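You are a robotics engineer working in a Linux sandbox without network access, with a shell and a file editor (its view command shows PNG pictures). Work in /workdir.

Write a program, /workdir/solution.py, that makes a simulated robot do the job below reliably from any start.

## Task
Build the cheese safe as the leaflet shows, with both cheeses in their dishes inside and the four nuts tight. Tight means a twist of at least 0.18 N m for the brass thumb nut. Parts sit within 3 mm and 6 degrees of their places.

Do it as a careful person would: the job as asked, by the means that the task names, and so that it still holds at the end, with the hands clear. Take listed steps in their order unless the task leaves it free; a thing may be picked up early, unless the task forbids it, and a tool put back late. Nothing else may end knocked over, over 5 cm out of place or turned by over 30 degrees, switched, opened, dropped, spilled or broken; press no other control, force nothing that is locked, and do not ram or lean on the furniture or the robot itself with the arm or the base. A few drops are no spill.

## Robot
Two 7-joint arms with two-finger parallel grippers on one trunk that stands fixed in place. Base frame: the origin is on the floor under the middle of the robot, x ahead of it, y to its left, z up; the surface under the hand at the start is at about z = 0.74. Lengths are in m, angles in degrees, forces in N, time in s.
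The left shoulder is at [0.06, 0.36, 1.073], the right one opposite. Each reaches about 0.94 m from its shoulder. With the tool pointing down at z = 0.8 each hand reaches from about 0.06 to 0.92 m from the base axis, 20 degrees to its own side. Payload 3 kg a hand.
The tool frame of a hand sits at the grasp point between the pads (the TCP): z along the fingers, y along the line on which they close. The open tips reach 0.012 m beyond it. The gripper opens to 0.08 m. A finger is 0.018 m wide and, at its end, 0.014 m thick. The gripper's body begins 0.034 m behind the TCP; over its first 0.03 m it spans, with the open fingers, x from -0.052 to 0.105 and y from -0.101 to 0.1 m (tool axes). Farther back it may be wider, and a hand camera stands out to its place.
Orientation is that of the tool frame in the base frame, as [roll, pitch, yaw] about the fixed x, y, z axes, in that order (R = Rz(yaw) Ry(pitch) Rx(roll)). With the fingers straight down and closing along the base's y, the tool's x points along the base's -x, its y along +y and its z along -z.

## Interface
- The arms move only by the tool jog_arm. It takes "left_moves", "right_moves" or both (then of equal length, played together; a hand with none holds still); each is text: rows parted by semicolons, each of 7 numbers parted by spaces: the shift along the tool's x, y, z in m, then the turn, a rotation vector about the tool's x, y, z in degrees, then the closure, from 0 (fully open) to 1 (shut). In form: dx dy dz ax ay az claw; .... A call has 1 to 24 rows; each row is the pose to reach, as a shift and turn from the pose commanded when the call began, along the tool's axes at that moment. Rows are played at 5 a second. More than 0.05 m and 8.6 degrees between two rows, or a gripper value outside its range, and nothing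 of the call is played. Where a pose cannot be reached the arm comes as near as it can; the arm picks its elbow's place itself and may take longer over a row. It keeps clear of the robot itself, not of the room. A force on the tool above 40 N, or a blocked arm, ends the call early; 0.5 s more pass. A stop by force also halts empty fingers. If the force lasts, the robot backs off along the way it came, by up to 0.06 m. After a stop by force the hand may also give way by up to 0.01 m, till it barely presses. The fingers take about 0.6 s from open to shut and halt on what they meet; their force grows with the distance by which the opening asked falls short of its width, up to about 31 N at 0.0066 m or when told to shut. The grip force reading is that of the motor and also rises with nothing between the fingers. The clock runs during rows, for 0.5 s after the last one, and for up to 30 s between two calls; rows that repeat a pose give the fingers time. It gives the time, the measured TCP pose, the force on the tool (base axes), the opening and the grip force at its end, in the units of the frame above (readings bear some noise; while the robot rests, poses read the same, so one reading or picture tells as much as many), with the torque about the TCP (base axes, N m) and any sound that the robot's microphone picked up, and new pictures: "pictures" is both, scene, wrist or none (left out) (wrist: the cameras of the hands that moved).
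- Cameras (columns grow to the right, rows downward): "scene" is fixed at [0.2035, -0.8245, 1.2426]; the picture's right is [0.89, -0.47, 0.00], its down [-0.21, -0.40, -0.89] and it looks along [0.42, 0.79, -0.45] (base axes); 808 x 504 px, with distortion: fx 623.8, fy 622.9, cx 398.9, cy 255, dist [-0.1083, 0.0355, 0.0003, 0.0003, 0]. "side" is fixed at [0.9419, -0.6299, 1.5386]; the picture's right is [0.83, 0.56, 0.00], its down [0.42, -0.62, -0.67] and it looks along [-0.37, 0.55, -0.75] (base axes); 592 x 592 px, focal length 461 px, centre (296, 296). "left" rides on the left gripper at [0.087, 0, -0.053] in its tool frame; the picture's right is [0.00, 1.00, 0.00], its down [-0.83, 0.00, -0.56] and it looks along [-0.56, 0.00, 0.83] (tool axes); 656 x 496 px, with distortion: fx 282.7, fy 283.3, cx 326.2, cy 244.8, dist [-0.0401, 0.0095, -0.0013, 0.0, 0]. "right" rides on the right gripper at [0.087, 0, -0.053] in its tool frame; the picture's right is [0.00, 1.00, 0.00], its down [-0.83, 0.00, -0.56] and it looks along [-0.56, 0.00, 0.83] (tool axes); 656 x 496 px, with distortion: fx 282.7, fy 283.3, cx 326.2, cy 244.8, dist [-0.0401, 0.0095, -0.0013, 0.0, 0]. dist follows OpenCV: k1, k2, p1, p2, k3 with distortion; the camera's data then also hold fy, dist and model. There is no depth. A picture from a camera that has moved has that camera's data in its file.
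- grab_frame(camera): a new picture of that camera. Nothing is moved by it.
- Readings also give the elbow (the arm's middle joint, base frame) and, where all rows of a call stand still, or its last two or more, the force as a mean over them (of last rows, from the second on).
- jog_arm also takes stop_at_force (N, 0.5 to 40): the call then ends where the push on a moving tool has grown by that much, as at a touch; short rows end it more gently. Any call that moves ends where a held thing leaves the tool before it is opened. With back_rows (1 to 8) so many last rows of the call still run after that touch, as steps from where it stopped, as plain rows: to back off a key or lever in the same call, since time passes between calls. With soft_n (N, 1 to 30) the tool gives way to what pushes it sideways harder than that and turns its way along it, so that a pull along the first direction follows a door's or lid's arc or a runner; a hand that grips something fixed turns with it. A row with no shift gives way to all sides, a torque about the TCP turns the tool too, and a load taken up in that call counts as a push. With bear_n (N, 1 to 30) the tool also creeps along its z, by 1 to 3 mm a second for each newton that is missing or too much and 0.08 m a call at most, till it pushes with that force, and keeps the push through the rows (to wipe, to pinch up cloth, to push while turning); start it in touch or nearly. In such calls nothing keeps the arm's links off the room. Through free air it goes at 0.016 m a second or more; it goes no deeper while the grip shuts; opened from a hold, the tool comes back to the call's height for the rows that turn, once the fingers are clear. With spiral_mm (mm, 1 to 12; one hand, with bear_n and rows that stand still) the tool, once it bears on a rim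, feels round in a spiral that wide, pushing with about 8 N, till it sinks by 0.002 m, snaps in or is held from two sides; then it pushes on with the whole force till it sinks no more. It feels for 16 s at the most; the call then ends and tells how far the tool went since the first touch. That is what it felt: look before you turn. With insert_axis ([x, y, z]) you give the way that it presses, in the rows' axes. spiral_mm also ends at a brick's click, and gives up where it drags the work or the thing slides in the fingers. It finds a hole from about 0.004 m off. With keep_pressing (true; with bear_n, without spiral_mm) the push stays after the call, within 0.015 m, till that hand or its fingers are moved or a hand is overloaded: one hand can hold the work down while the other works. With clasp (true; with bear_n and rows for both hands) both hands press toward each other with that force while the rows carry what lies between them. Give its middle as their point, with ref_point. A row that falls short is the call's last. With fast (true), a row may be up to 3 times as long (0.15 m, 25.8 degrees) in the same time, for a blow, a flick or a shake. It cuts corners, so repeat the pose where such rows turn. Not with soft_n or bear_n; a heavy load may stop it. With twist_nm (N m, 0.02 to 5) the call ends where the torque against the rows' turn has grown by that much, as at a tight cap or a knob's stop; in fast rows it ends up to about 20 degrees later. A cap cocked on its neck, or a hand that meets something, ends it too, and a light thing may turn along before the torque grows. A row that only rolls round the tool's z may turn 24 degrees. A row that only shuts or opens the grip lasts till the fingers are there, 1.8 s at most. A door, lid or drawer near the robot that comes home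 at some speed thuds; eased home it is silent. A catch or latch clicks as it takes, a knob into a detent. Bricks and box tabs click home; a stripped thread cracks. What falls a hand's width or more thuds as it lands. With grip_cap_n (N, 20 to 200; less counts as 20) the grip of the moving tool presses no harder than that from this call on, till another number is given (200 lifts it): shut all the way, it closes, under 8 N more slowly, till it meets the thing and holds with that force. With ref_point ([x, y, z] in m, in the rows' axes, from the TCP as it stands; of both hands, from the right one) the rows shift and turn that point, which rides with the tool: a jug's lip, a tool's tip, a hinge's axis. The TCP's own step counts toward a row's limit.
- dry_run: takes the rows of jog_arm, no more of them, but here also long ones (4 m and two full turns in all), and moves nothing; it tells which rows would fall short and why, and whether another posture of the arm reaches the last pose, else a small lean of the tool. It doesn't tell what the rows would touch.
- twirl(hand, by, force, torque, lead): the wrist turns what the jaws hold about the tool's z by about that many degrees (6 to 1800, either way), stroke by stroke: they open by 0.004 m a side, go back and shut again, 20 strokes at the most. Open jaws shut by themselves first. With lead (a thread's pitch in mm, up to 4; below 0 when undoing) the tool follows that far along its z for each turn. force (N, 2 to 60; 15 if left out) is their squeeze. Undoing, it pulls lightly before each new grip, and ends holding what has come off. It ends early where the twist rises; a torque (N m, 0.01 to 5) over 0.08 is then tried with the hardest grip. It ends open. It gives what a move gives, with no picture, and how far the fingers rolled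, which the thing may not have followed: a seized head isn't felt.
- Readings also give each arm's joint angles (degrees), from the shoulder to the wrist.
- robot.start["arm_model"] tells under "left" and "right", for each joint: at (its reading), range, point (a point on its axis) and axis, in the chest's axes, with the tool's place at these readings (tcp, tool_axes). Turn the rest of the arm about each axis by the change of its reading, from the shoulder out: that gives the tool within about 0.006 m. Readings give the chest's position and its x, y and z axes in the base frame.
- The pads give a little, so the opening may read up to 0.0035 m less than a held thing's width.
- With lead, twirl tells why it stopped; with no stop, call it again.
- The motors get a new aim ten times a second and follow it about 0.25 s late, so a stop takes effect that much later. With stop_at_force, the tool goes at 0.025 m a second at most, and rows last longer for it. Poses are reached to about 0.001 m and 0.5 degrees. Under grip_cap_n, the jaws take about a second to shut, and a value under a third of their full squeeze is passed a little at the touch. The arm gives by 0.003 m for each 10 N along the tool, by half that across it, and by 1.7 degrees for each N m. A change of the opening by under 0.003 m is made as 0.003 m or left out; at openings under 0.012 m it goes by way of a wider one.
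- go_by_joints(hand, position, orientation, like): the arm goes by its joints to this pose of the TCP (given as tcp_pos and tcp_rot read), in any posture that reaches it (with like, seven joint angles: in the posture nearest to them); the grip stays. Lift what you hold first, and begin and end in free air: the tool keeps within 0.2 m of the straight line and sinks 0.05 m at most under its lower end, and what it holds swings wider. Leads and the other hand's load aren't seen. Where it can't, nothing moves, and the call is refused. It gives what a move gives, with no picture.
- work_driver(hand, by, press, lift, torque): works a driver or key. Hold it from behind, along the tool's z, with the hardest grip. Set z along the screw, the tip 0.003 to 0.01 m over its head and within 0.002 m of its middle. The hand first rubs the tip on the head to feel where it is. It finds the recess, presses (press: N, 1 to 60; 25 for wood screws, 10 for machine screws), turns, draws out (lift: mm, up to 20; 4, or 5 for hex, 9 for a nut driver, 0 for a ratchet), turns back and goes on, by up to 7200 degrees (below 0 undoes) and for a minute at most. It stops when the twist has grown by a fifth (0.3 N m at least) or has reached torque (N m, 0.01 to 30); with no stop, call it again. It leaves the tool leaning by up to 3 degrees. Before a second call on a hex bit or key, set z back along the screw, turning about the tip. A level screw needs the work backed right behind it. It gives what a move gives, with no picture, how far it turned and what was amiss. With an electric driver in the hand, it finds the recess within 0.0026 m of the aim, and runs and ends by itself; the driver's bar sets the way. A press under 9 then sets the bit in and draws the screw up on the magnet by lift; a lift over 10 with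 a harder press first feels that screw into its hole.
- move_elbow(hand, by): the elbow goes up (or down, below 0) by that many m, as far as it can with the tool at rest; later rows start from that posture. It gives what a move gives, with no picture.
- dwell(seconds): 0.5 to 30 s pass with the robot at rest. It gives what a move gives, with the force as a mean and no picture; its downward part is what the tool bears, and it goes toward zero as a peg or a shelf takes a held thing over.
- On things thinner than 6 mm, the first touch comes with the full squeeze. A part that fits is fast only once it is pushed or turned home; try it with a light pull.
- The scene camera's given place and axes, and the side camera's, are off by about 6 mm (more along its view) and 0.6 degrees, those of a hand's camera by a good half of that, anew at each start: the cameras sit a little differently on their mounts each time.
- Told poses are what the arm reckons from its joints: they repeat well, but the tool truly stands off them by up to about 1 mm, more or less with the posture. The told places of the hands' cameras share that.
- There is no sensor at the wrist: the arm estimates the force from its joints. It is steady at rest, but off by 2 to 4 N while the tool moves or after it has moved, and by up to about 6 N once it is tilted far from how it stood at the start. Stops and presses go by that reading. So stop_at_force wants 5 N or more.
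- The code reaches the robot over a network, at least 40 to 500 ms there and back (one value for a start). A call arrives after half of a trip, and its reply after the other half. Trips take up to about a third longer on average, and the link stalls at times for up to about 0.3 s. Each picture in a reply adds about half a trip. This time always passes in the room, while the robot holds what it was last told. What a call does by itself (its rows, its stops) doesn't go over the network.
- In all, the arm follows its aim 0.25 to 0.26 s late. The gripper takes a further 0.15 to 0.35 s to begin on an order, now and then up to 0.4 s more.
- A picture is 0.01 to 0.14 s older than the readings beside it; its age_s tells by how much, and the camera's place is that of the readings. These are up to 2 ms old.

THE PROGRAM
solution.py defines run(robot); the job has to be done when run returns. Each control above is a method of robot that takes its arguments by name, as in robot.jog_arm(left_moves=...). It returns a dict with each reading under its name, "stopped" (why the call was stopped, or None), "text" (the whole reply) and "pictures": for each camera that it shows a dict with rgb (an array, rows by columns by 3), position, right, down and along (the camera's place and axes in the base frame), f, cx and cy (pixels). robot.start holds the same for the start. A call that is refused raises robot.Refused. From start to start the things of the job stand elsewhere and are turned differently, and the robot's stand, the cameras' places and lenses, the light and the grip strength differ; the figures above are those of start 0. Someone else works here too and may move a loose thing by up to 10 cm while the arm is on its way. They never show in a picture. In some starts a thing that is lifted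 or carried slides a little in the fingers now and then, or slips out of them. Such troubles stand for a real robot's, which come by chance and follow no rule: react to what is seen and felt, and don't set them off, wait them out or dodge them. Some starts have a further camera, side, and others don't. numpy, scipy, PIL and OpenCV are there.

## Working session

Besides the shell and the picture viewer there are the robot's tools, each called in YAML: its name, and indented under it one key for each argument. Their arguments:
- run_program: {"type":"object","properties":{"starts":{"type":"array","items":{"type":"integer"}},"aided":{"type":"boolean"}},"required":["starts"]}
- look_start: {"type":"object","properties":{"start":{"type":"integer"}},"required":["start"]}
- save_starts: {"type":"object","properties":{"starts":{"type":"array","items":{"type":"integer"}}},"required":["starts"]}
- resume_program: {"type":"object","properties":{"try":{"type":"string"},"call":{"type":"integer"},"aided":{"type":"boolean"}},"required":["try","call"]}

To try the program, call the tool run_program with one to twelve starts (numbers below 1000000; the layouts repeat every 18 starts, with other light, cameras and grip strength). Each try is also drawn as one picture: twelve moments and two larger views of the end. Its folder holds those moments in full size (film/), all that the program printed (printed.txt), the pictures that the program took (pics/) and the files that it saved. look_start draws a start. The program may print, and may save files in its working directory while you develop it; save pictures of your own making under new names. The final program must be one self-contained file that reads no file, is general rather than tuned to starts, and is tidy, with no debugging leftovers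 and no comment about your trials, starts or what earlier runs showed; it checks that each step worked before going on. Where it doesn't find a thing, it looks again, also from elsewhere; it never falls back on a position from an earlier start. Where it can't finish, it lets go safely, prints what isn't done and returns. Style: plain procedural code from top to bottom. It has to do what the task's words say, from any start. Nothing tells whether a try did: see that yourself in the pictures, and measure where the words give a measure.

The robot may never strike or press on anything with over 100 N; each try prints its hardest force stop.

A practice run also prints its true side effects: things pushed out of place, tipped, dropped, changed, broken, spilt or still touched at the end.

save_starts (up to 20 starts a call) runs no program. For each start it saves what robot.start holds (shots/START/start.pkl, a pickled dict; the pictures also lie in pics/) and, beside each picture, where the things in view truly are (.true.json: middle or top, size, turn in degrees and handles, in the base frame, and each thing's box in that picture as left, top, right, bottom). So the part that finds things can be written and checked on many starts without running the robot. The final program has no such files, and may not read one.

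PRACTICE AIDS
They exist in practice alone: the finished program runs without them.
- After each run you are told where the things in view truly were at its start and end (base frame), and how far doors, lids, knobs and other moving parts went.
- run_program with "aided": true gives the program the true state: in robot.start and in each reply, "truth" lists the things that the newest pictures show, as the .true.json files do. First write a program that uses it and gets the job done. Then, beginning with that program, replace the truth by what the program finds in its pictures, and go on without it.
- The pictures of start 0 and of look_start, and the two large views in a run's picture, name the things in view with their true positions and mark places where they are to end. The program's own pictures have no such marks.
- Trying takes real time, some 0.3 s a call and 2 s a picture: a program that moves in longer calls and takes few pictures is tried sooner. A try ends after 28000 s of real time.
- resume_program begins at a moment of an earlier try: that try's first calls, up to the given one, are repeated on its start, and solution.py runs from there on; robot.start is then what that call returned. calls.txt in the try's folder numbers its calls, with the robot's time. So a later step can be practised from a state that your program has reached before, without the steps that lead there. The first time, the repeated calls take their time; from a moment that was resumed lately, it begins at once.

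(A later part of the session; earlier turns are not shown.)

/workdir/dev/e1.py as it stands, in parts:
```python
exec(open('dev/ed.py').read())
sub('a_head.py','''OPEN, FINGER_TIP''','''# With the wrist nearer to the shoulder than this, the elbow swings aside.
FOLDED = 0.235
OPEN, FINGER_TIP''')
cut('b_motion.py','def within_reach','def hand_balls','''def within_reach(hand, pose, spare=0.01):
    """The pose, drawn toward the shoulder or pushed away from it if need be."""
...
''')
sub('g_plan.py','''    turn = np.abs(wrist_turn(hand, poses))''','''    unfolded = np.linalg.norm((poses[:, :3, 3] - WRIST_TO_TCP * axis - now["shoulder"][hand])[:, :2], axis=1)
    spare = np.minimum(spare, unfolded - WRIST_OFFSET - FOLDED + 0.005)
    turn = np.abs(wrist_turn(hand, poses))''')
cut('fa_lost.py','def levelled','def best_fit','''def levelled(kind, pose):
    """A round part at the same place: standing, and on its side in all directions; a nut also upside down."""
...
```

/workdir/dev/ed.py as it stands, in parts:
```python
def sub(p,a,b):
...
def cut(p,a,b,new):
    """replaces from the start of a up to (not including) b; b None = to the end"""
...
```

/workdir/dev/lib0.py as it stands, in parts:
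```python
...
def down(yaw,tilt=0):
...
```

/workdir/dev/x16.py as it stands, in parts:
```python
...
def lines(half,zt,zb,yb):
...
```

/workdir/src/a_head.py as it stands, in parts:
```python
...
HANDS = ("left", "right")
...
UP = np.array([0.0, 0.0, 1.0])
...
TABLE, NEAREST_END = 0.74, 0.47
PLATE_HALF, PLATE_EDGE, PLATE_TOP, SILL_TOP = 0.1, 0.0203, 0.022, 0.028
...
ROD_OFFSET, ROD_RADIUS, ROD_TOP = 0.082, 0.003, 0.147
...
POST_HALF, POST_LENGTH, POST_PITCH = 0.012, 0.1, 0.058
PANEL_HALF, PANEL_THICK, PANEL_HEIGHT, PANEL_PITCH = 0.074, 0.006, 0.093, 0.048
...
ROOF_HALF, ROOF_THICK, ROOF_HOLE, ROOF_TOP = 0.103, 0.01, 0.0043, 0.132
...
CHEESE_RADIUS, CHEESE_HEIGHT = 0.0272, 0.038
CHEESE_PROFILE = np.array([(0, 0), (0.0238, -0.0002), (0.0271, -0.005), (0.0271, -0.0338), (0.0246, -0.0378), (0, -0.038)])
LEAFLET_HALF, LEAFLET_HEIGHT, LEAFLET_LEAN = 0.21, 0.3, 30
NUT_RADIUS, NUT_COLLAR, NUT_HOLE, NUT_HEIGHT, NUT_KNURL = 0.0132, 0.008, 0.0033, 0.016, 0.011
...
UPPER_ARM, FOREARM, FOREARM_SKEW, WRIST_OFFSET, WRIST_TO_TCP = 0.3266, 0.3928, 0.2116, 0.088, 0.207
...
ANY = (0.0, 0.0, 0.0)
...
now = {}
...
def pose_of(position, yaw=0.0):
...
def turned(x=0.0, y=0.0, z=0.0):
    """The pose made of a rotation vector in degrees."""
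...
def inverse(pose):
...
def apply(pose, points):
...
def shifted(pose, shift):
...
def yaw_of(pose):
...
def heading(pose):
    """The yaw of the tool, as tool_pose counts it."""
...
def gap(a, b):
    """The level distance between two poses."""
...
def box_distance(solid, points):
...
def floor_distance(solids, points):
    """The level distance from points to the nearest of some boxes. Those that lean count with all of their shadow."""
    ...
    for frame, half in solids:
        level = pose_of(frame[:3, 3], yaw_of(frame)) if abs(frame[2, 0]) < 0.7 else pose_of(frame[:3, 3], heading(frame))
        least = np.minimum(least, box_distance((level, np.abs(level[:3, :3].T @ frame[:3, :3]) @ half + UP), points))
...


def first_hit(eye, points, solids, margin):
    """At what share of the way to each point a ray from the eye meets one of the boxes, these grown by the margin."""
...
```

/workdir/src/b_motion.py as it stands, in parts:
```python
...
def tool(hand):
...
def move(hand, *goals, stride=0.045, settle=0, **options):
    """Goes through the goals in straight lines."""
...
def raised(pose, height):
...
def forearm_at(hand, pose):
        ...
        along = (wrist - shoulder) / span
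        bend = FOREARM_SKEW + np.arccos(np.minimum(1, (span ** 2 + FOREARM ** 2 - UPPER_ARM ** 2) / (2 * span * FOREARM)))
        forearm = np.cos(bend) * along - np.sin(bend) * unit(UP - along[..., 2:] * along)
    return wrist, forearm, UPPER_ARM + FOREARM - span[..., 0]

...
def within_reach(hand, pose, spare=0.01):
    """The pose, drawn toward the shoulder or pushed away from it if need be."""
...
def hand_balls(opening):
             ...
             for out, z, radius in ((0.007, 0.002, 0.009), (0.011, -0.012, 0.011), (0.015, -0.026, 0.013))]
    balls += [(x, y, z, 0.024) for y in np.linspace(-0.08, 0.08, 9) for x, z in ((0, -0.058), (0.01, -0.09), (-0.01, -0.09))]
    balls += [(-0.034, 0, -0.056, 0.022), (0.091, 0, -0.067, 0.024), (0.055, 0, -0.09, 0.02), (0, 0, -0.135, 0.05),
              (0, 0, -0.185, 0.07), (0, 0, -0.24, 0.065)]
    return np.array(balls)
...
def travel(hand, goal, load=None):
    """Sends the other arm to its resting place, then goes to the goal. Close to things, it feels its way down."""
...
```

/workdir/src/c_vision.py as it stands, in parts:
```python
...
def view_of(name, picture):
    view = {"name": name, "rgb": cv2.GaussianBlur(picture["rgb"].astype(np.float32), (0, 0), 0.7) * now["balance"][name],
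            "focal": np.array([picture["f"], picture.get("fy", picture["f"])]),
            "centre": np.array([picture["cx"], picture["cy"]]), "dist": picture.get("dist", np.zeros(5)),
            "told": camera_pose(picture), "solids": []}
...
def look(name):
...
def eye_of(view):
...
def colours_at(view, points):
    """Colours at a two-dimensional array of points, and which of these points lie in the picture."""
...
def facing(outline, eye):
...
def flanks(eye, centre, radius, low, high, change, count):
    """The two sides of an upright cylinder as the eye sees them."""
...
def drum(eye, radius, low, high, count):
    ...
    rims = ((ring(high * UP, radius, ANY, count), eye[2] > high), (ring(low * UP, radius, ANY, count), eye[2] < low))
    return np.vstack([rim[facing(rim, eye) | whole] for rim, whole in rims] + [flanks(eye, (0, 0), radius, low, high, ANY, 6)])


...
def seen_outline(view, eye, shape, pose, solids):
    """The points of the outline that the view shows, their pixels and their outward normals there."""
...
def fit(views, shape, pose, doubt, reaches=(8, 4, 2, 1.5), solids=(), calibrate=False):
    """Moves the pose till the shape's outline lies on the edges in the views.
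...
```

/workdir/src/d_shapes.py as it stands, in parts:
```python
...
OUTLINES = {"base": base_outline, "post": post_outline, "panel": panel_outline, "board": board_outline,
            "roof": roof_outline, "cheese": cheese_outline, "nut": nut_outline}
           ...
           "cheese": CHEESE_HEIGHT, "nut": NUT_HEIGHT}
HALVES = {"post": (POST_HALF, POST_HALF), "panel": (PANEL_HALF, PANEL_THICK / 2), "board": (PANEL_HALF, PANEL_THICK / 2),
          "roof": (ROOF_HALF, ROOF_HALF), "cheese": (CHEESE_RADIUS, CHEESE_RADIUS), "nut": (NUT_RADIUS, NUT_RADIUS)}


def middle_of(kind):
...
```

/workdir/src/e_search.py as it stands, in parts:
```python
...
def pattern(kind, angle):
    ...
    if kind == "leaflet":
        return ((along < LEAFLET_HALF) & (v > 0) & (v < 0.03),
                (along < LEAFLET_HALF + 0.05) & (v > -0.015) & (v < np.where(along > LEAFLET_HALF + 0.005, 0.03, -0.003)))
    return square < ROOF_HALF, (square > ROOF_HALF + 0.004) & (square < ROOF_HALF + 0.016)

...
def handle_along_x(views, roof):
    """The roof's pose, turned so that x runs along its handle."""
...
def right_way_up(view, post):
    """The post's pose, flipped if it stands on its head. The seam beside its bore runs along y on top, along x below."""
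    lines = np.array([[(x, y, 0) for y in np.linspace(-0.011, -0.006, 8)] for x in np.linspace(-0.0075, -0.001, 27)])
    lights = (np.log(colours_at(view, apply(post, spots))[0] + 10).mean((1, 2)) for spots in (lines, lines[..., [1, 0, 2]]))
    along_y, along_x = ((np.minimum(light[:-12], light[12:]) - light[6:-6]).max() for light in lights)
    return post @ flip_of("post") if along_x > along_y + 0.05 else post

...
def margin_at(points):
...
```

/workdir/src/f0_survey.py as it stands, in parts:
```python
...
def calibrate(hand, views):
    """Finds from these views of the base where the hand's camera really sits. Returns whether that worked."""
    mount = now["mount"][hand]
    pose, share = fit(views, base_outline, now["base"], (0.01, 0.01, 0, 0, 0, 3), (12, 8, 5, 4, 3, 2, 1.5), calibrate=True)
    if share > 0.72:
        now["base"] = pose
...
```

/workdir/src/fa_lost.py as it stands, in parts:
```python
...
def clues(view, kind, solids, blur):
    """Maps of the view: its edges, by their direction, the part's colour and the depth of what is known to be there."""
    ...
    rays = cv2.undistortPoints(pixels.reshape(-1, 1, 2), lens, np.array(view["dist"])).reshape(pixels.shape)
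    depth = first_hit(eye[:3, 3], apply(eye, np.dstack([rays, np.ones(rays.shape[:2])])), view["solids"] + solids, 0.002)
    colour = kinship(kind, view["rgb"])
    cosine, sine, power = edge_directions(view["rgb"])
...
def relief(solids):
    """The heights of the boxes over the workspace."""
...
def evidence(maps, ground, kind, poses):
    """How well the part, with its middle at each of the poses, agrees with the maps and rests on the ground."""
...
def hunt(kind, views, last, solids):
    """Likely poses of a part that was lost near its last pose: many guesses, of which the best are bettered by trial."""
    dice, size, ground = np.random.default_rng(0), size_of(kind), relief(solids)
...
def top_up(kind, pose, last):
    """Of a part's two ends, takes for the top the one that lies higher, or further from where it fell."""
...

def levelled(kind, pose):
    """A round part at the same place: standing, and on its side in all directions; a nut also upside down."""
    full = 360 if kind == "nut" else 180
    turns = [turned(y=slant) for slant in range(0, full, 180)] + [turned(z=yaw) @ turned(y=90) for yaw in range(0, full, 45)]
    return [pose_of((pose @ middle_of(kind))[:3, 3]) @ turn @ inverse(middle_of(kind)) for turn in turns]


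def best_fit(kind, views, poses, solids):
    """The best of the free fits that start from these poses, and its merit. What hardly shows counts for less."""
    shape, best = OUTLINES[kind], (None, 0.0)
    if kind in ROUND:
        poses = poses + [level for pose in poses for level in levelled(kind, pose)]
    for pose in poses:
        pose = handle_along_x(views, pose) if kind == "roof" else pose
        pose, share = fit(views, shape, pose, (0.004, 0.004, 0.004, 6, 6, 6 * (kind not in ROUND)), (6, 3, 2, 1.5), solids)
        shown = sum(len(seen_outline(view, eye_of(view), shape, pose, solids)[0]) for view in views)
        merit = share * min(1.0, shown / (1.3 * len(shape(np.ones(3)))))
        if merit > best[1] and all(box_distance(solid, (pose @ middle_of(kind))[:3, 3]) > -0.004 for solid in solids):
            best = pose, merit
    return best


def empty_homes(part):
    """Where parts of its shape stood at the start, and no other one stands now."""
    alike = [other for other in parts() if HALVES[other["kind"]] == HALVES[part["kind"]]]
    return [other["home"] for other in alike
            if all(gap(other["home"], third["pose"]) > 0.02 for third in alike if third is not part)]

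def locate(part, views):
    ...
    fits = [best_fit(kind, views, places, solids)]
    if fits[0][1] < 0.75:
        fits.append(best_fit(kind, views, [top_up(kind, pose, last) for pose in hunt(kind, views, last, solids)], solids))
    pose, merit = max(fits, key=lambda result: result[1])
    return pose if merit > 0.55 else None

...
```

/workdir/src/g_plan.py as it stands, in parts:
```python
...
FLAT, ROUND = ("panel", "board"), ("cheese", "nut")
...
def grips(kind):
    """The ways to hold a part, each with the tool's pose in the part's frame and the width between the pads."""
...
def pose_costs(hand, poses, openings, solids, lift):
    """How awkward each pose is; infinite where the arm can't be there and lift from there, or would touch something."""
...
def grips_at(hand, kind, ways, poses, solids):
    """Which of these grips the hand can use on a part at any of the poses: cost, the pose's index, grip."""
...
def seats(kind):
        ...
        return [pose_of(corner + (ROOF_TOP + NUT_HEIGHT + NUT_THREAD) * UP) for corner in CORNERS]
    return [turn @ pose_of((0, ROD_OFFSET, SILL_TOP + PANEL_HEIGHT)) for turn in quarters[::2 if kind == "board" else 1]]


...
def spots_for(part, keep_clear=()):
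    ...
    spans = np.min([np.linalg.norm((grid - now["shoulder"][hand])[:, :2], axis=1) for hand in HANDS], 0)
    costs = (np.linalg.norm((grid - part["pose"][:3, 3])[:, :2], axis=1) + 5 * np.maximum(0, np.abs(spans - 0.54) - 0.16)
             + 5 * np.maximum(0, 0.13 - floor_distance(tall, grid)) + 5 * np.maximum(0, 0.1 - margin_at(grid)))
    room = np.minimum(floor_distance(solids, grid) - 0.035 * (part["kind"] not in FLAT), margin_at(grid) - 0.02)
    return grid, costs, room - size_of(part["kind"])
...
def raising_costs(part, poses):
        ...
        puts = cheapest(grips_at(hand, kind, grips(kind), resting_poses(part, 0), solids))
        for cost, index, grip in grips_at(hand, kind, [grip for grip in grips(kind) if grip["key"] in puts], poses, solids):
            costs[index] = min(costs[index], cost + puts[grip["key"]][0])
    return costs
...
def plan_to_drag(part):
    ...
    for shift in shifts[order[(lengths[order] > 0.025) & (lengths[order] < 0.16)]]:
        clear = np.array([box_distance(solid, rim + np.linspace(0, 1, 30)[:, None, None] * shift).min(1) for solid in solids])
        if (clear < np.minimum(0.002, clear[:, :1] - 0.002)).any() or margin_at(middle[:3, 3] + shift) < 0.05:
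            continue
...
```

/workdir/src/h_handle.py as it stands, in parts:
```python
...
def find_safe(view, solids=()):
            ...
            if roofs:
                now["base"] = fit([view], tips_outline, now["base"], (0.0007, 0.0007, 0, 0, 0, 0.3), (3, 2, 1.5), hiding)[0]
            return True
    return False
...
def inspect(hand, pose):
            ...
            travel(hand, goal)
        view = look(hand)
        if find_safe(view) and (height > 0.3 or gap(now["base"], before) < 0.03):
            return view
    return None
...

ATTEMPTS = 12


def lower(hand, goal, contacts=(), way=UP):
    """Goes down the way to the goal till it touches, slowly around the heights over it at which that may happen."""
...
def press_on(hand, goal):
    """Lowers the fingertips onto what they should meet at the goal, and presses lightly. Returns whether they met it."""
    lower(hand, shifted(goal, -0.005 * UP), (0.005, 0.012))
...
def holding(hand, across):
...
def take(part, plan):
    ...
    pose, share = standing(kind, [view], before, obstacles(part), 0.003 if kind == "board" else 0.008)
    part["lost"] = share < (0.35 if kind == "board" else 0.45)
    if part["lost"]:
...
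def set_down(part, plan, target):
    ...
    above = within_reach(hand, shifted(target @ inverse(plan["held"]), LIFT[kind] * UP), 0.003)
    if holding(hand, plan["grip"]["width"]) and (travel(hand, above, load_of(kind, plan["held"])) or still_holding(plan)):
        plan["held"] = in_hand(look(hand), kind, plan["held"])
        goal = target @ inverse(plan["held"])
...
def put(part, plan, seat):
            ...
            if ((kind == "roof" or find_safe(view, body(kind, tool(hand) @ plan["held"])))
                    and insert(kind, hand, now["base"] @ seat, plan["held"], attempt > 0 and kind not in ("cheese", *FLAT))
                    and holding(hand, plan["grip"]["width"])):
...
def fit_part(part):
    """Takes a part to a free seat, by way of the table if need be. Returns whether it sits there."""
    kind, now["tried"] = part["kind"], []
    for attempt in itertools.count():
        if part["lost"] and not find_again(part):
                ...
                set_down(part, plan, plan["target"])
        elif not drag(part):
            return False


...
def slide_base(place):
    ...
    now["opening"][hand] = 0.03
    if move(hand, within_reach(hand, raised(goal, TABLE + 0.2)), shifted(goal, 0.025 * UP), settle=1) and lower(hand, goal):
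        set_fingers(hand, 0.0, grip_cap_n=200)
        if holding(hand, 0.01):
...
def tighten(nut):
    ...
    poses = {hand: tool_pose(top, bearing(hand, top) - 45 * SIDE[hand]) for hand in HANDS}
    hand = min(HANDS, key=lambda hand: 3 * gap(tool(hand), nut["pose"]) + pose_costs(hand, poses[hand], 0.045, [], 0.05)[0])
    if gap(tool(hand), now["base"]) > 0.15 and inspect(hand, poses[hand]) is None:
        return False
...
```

```bash
cd /workdir && python3 - <<'E'
exec(open('dev/ed.py').read())
cut('fa_lost.py','def levelled(','def empty_homes(','''def levelled(kind, pose):
    """A round part at the same place: standing, and on its side in all directions; a nut also upside down."""
    full = 360 if kind == "nut" else 180
    turns = [turned(y=slant) for slant in range(0, full, 180)]
    turns += [turned(z=yaw) @ turned(y=90) for yaw in range(0, full, 45)]
    return [pose_of((pose @ middle_of(kind))[:3, 3]) @ turn @ inverse(middle_of(kind)) for turn in turns]


def best_fit(kind, views, poses, solids):
    """The best of the free fits that start from these poses, and its merit. What hardly shows counts for less."""
    shape, doubt, best = OUTLINES[kind], (0.004, 0.004, 0.004, 6, 6, 6 * (kind not in ROUND)), (None, 0.0)
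    maps, ground = [clues(view, kind, solids, 1.2) for view in views], relief(solids)
    if kind in ROUND:
        poses = poses + [level for pose in poses for level in levelled(kind, pose)]
    for pose in poses:
        pose = handle_along_x(views, pose) if kind == "roof" else pose
        pose, share = fit(views, shape, pose, doubt, (6, 3, 2, 1.5), solids)
        middle = pose @ middle_of(kind)
        shown = sum(len(seen_outline(view, eye_of(view), shape, pose, solids)[0]) for view in views)
        merit = share * min(1.0, shown / (1.3 * len(shape(np.ones(3)))))
        merit += min(0.15, evidence(maps, ground, kind, middle[None])[0])
        if merit > best[1] and all(box_distance(solid, middle[:3, 3]) > -0.004 for solid in solids):
            best = pose, merit
    return best


''')
sub('fa_lost.py','''    if fits[0][1] < 0.75:
        fits.append(best_fit(kind, views, [top_up(kind, pose, last) for pose in hunt(kind, views, last, solids)], solids))
''','''    if fits[0][1] < 0.87:
        places = [top_up(kind, pose, last) for pose in hunt(kind, views, last, solids)]
        fits.append(best_fit(kind, views, places, solids))
''')
sub('fa_lost.py','merit > 0.55 else','merit > 0.6 else')
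sub('h_handle.py','''share < (0.35 if kind == "board" else 0.45)''','''share < (0.35 if kind == "board" or len(now["tried"]) > 2 else 0.45)''')
# drags
sub('h_handle.py','ATTEMPTS = 12\n','ATTEMPTS, DRAGS = 12, 3\n')
sub('h_handle.py','''    kind, now["tried"] = part["kind"], []
    for attempt''','''    kind, now["tried"], drags = part["kind"], [], 0
    for attempt''')
sub('h_handle.py','''        elif not drag(part):
            return False
''','''        elif drags < DRAGS and drag(part):
            drags += 1
        else:
            return False
''')
# long lines
sub('a_head.py','''CHEESE_PROFILE = np.array([(0, 0), (0.0238, -0.0002), (0.0271, -0.005), (0.0271, -0.0338), (0.0246, -0.0378), (0, -0.038)])''',
'''CHEESE_PROFILE = np.array([(0, 0), (0.0238, -0.0002), (0.0271, -0.005), (0.0271, -0.0338), (0.0246, -0.0378),
                           (0, -CHEESE_HEIGHT)])''')
sub('a_head.py','''level = pose_of(frame[:3, 3], yaw_of(frame)) if abs(frame[2, 0]) < 0.7 else pose_of(frame[:3, 3], heading(frame))''',
'''level = pose_of(frame[:3, 3], yaw_of(frame) if abs(frame[2, 0]) < 0.7 else heading(frame))''')
sub('b_motion.py','''        bend = FOREARM_SKEW + np.arccos(np.minimum(1, (span ** 2 + FOREARM ** 2 - UPPER_ARM ** 2) / (2 * span * FOREARM)))
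''','''        cosine = (span ** 2 + FOREARM ** 2 - UPPER_ARM ** 2) / (2 * span * FOREARM)
        bend = FOREARM_SKEW + np.arccos(np.minimum(1, cosine))
''')
sub('b_motion.py','''    balls += [(x, y, z, 0.024) for y in np.linspace(-0.08, 0.08, 9) for x, z in ((0, -0.058), (0.01, -0.09), (-0.01, -0.09))]
''','''    balls += [(x, y, z, 0.024) for y in np.linspace(-0.08, 0.08, 9)
              for x, z in ((0, -0.058), (0.01, -0.09), (-0.01, -0.09))]
''')
sub('c_vision.py','''    view = {"name": name, "rgb": cv2.GaussianBlur(picture["rgb"].astype(np.float32), (0, 0), 0.7) * now["balance"][name],
            "focal": np.array([picture["f"], picture.get("fy", picture["f"])]),
''','''    rgb = cv2.GaussianBlur(picture["rgb"].astype(np.float32), (0, 0), 0.7) * now["balance"][name]
    view = {"name": name, "rgb": rgb, "focal": np.array([picture["f"], picture.get("fy", picture["f"])]),
''')
sub('c_vision.py','''    return np.vstack([rim[facing(rim, eye) | whole] for rim, whole in rims] + [flanks(eye, (0, 0), radius, low, high, ANY, 6)])
''','''    sides = flanks(eye, (0, 0), radius, low, high, ANY, 6)
    return np.vstack([rim[facing(rim, eye) | whole] for rim, whole in rims] + [sides])
''')
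sub('d_shapes.py','''HALVES = {"post": (POST_HALF, POST_HALF), "panel": (PANEL_HALF, PANEL_THICK / 2), "board": (PANEL_HALF, PANEL_THICK / 2),
          "roof": (ROOF_HALF, ROOF_HALF), "cheese": (CHEESE_RADIUS, CHEESE_RADIUS), "nut": (NUT_RADIUS, NUT_RADIUS)}
''','''HALVES = {"post": (POST_HALF, POST_HALF), "panel": (PANEL_HALF, PANEL_THICK / 2),
          "board": (PANEL_HALF, PANEL_THICK / 2), "roof": (ROOF_HALF, ROOF_HALF),
          "cheese": (CHEESE_RADIUS, CHEESE_RADIUS), "nut": (NUT_RADIUS, NUT_RADIUS)}
''')
sub('e_search.py','''        return ((along < LEAFLET_HALF) & (v > 0) & (v < 0.03),
                (along < LEAFLET_HALF + 0.05) & (v > -0.015) & (v < np.where(along > LEAFLET_HALF + 0.005, 0.03, -0.003)))
''','''        depth = np.where(along > LEAFLET_HALF + 0.005, 0.03, -0.003)
        return (along < LEAFLET_HALF) & (v > 0) & (v < 0.03), (along < LEAFLET_HALF + 0.05) & (v > -0.015) & (v < depth)
''')
sub('e_search.py','''"""The post's pose, flipped if it stands on its head. The seam beside its bore runs along y on top, along x below."""''',
'''"""The post's pose, flipped if it stands on its head. The seam by its bore runs along y on top, along x below."""''')
sub('e_search.py','''    lights = (np.log(colours_at(view, apply(post, spots))[0] + 10).mean((1, 2)) for spots in (lines, lines[..., [1, 0, 2]]))
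''','''    lights = (np.log(colours_at(view, apply(post, spots))[0] + 10).mean((1, 2))
              for spots in (lines, lines[..., [1, 0, 2]]))
''')
sub('f0_survey.py','''    mount = now["mount"][hand]
    pose, share = fit(views, base_outline, now["base"], (0.01, 0.01, 0, 0, 0, 3), (12, 8, 5, 4, 3, 2, 1.5), calibrate=True)
''','''    mount, reaches = now["mount"][hand], (12, 8, 5, 4, 3, 2, 1.5)
    pose, share = fit(views, base_outline, now["base"], (0.01, 0.01, 0, 0, 0, 3), reaches, calibrate=True)
''')
sub('fa_lost.py','''    depth = first_hit(eye[:3, 3], apply(eye, np.dstack([rays, np.ones(rays.shape[:2])])), view["solids"] + solids, 0.002)
''','''    ends = apply(eye, np.dstack([rays, np.ones(rays.shape[:2])]))
    depth = first_hit(eye[:3, 3], ends, view["solids"] + solids, 0.002)
''')
sub('fa_lost.py','''"""Likely poses of a part that was lost near its last pose: many guesses, of which the best are bettered by trial."""''',
'''"""Likely poses of a part that was lost near its last pose: many guesses, the best of them bettered by trial."""''')
sub('g_plan.py','''    return [turn @ pose_of((0, ROD_OFFSET, SILL_TOP + PANEL_HEIGHT)) for turn in quarters[::2 if kind == "board" else 1]]
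''','''    sides = quarters[::2] if kind == "board" else quarters
    return [turn @ pose_of((0, ROD_OFFSET, SILL_TOP + PANEL_HEIGHT)) for turn in sides]
''')
sub('g_plan.py','''    costs = (np.linalg.norm((grid - part["pose"][:3, 3])[:, :2], axis=1) + 5 * np.maximum(0, np.abs(spans - 0.54) - 0.16)
             + 5 * np.maximum(0, 0.13 - floor_distance(tall, grid)) + 5 * np.maximum(0, 0.1 - margin_at(grid)))
''','''    lacks = (np.abs(spans - 0.54) - 0.16, 0.13 - floor_distance(tall, grid), 0.1 - margin_at(grid))
    costs = np.linalg.norm((grid - part["pose"][:3, 3])[:, :2], axis=1) + 5 * np.maximum(0, lacks).sum(0)
''')
sub('g_plan.py','''        for cost, index, grip in grips_at(hand, kind, [grip for grip in grips(kind) if grip["key"] in puts], poses, solids):
''','''        ways = [grip for grip in grips(kind) if grip["key"] in puts]
        for cost, index, grip in grips_at(hand, kind, ways, poses, solids):
''')
sub('g_plan.py','''        clear = np.array([box_distance(solid, rim + np.linspace(0, 1, 30)[:, None, None] * shift).min(1) for solid in solids])
''','''        path = rim + np.linspace(0, 1, 30)[:, None, None] * shift
        clear = np.array([box_distance(solid, path).min(1) for solid in solids])
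''')
sub('h_handle.py','''                now["base"] = fit([view], tips_outline, now["base"], (0.0007, 0.0007, 0, 0, 0, 0.3), (3, 2, 1.5), hiding)[0]
''','''                play_in_holes = (0.0007, 0.0007, 0, 0, 0, 0.3)
                now["base"] = fit([view], tips_outline, now["base"], play_in_holes, (3, 2, 1.5), hiding)[0]
''')
sub('h_handle.py','''"""Lowers the fingertips onto what they should meet at the goal, and presses lightly. Returns whether they met it."""''',
'''"""Lowers the fingertips onto what they should meet at the goal and presses lightly. Returns whether they met it."""''')
sub('h_handle.py','''    if holding(hand, plan["grip"]["width"]) and (travel(hand, above, load_of(kind, plan["held"])) or still_holding(plan)):
''','''    load = load_of(kind, plan["held"])
    if holding(hand, plan["grip"]["width"]) and (travel(hand, above, load) or still_holding(plan)):
''')
sub('h_handle.py','''            view = look(hand)
            plan["held"] = in_hand(view, kind, plan["held"])
''','''            view, feel = look(hand), attempt > 0 and kind not in ("cheese", *FLAT)
            plan["held"] = in_hand(view, kind, plan["held"])
''')
sub('h_handle.py','''plan["held"], attempt > 0 and kind not in ("cheese", *FLAT))''','''plan["held"], feel)''')
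sub('h_handle.py','''    if move(hand, within_reach(hand, raised(goal, TABLE + 0.2)), shifted(goal, 0.025 * UP), settle=1) and lower(hand, goal):
''','''    above = within_reach(hand, raised(goal, TABLE + 0.2))
    if move(hand, above, shifted(goal, 0.025 * UP), settle=1) and lower(hand, goal):
''')
sub('h_handle.py','''    hand = min(HANDS, key=lambda hand: 3 * gap(tool(hand), nut["pose"]) + pose_costs(hand, poses[hand], 0.045, [], 0.05)[0])
''','''    costs = {hand: pose_costs(hand, poses[hand], 0.045, [], 0.05)[0] for hand in HANDS}
    hand = min(HANDS, key=lambda hand: costs[hand] + 3 * gap(tool(hand), nut["pose"]))
''')
E
awk 'length > 120 {print FILENAME":"FNR": "length": "$0}' src/*.py; dev/build.sh dev
export OMP_NUM_THREADS=1; cp dev/cases/*.loc dev/oldloc/ ; rm -f dev/cases/board_512_[4-7]*; (nohup python3 dev/cases.py loc cheese nut roof > dev/loc_a.txt 2>&1 &) ; (nohup python3 dev/cases.py loc board panel post > dev/loc_b.txt 2>&1 &)
```

```text
2164 solution.py
```

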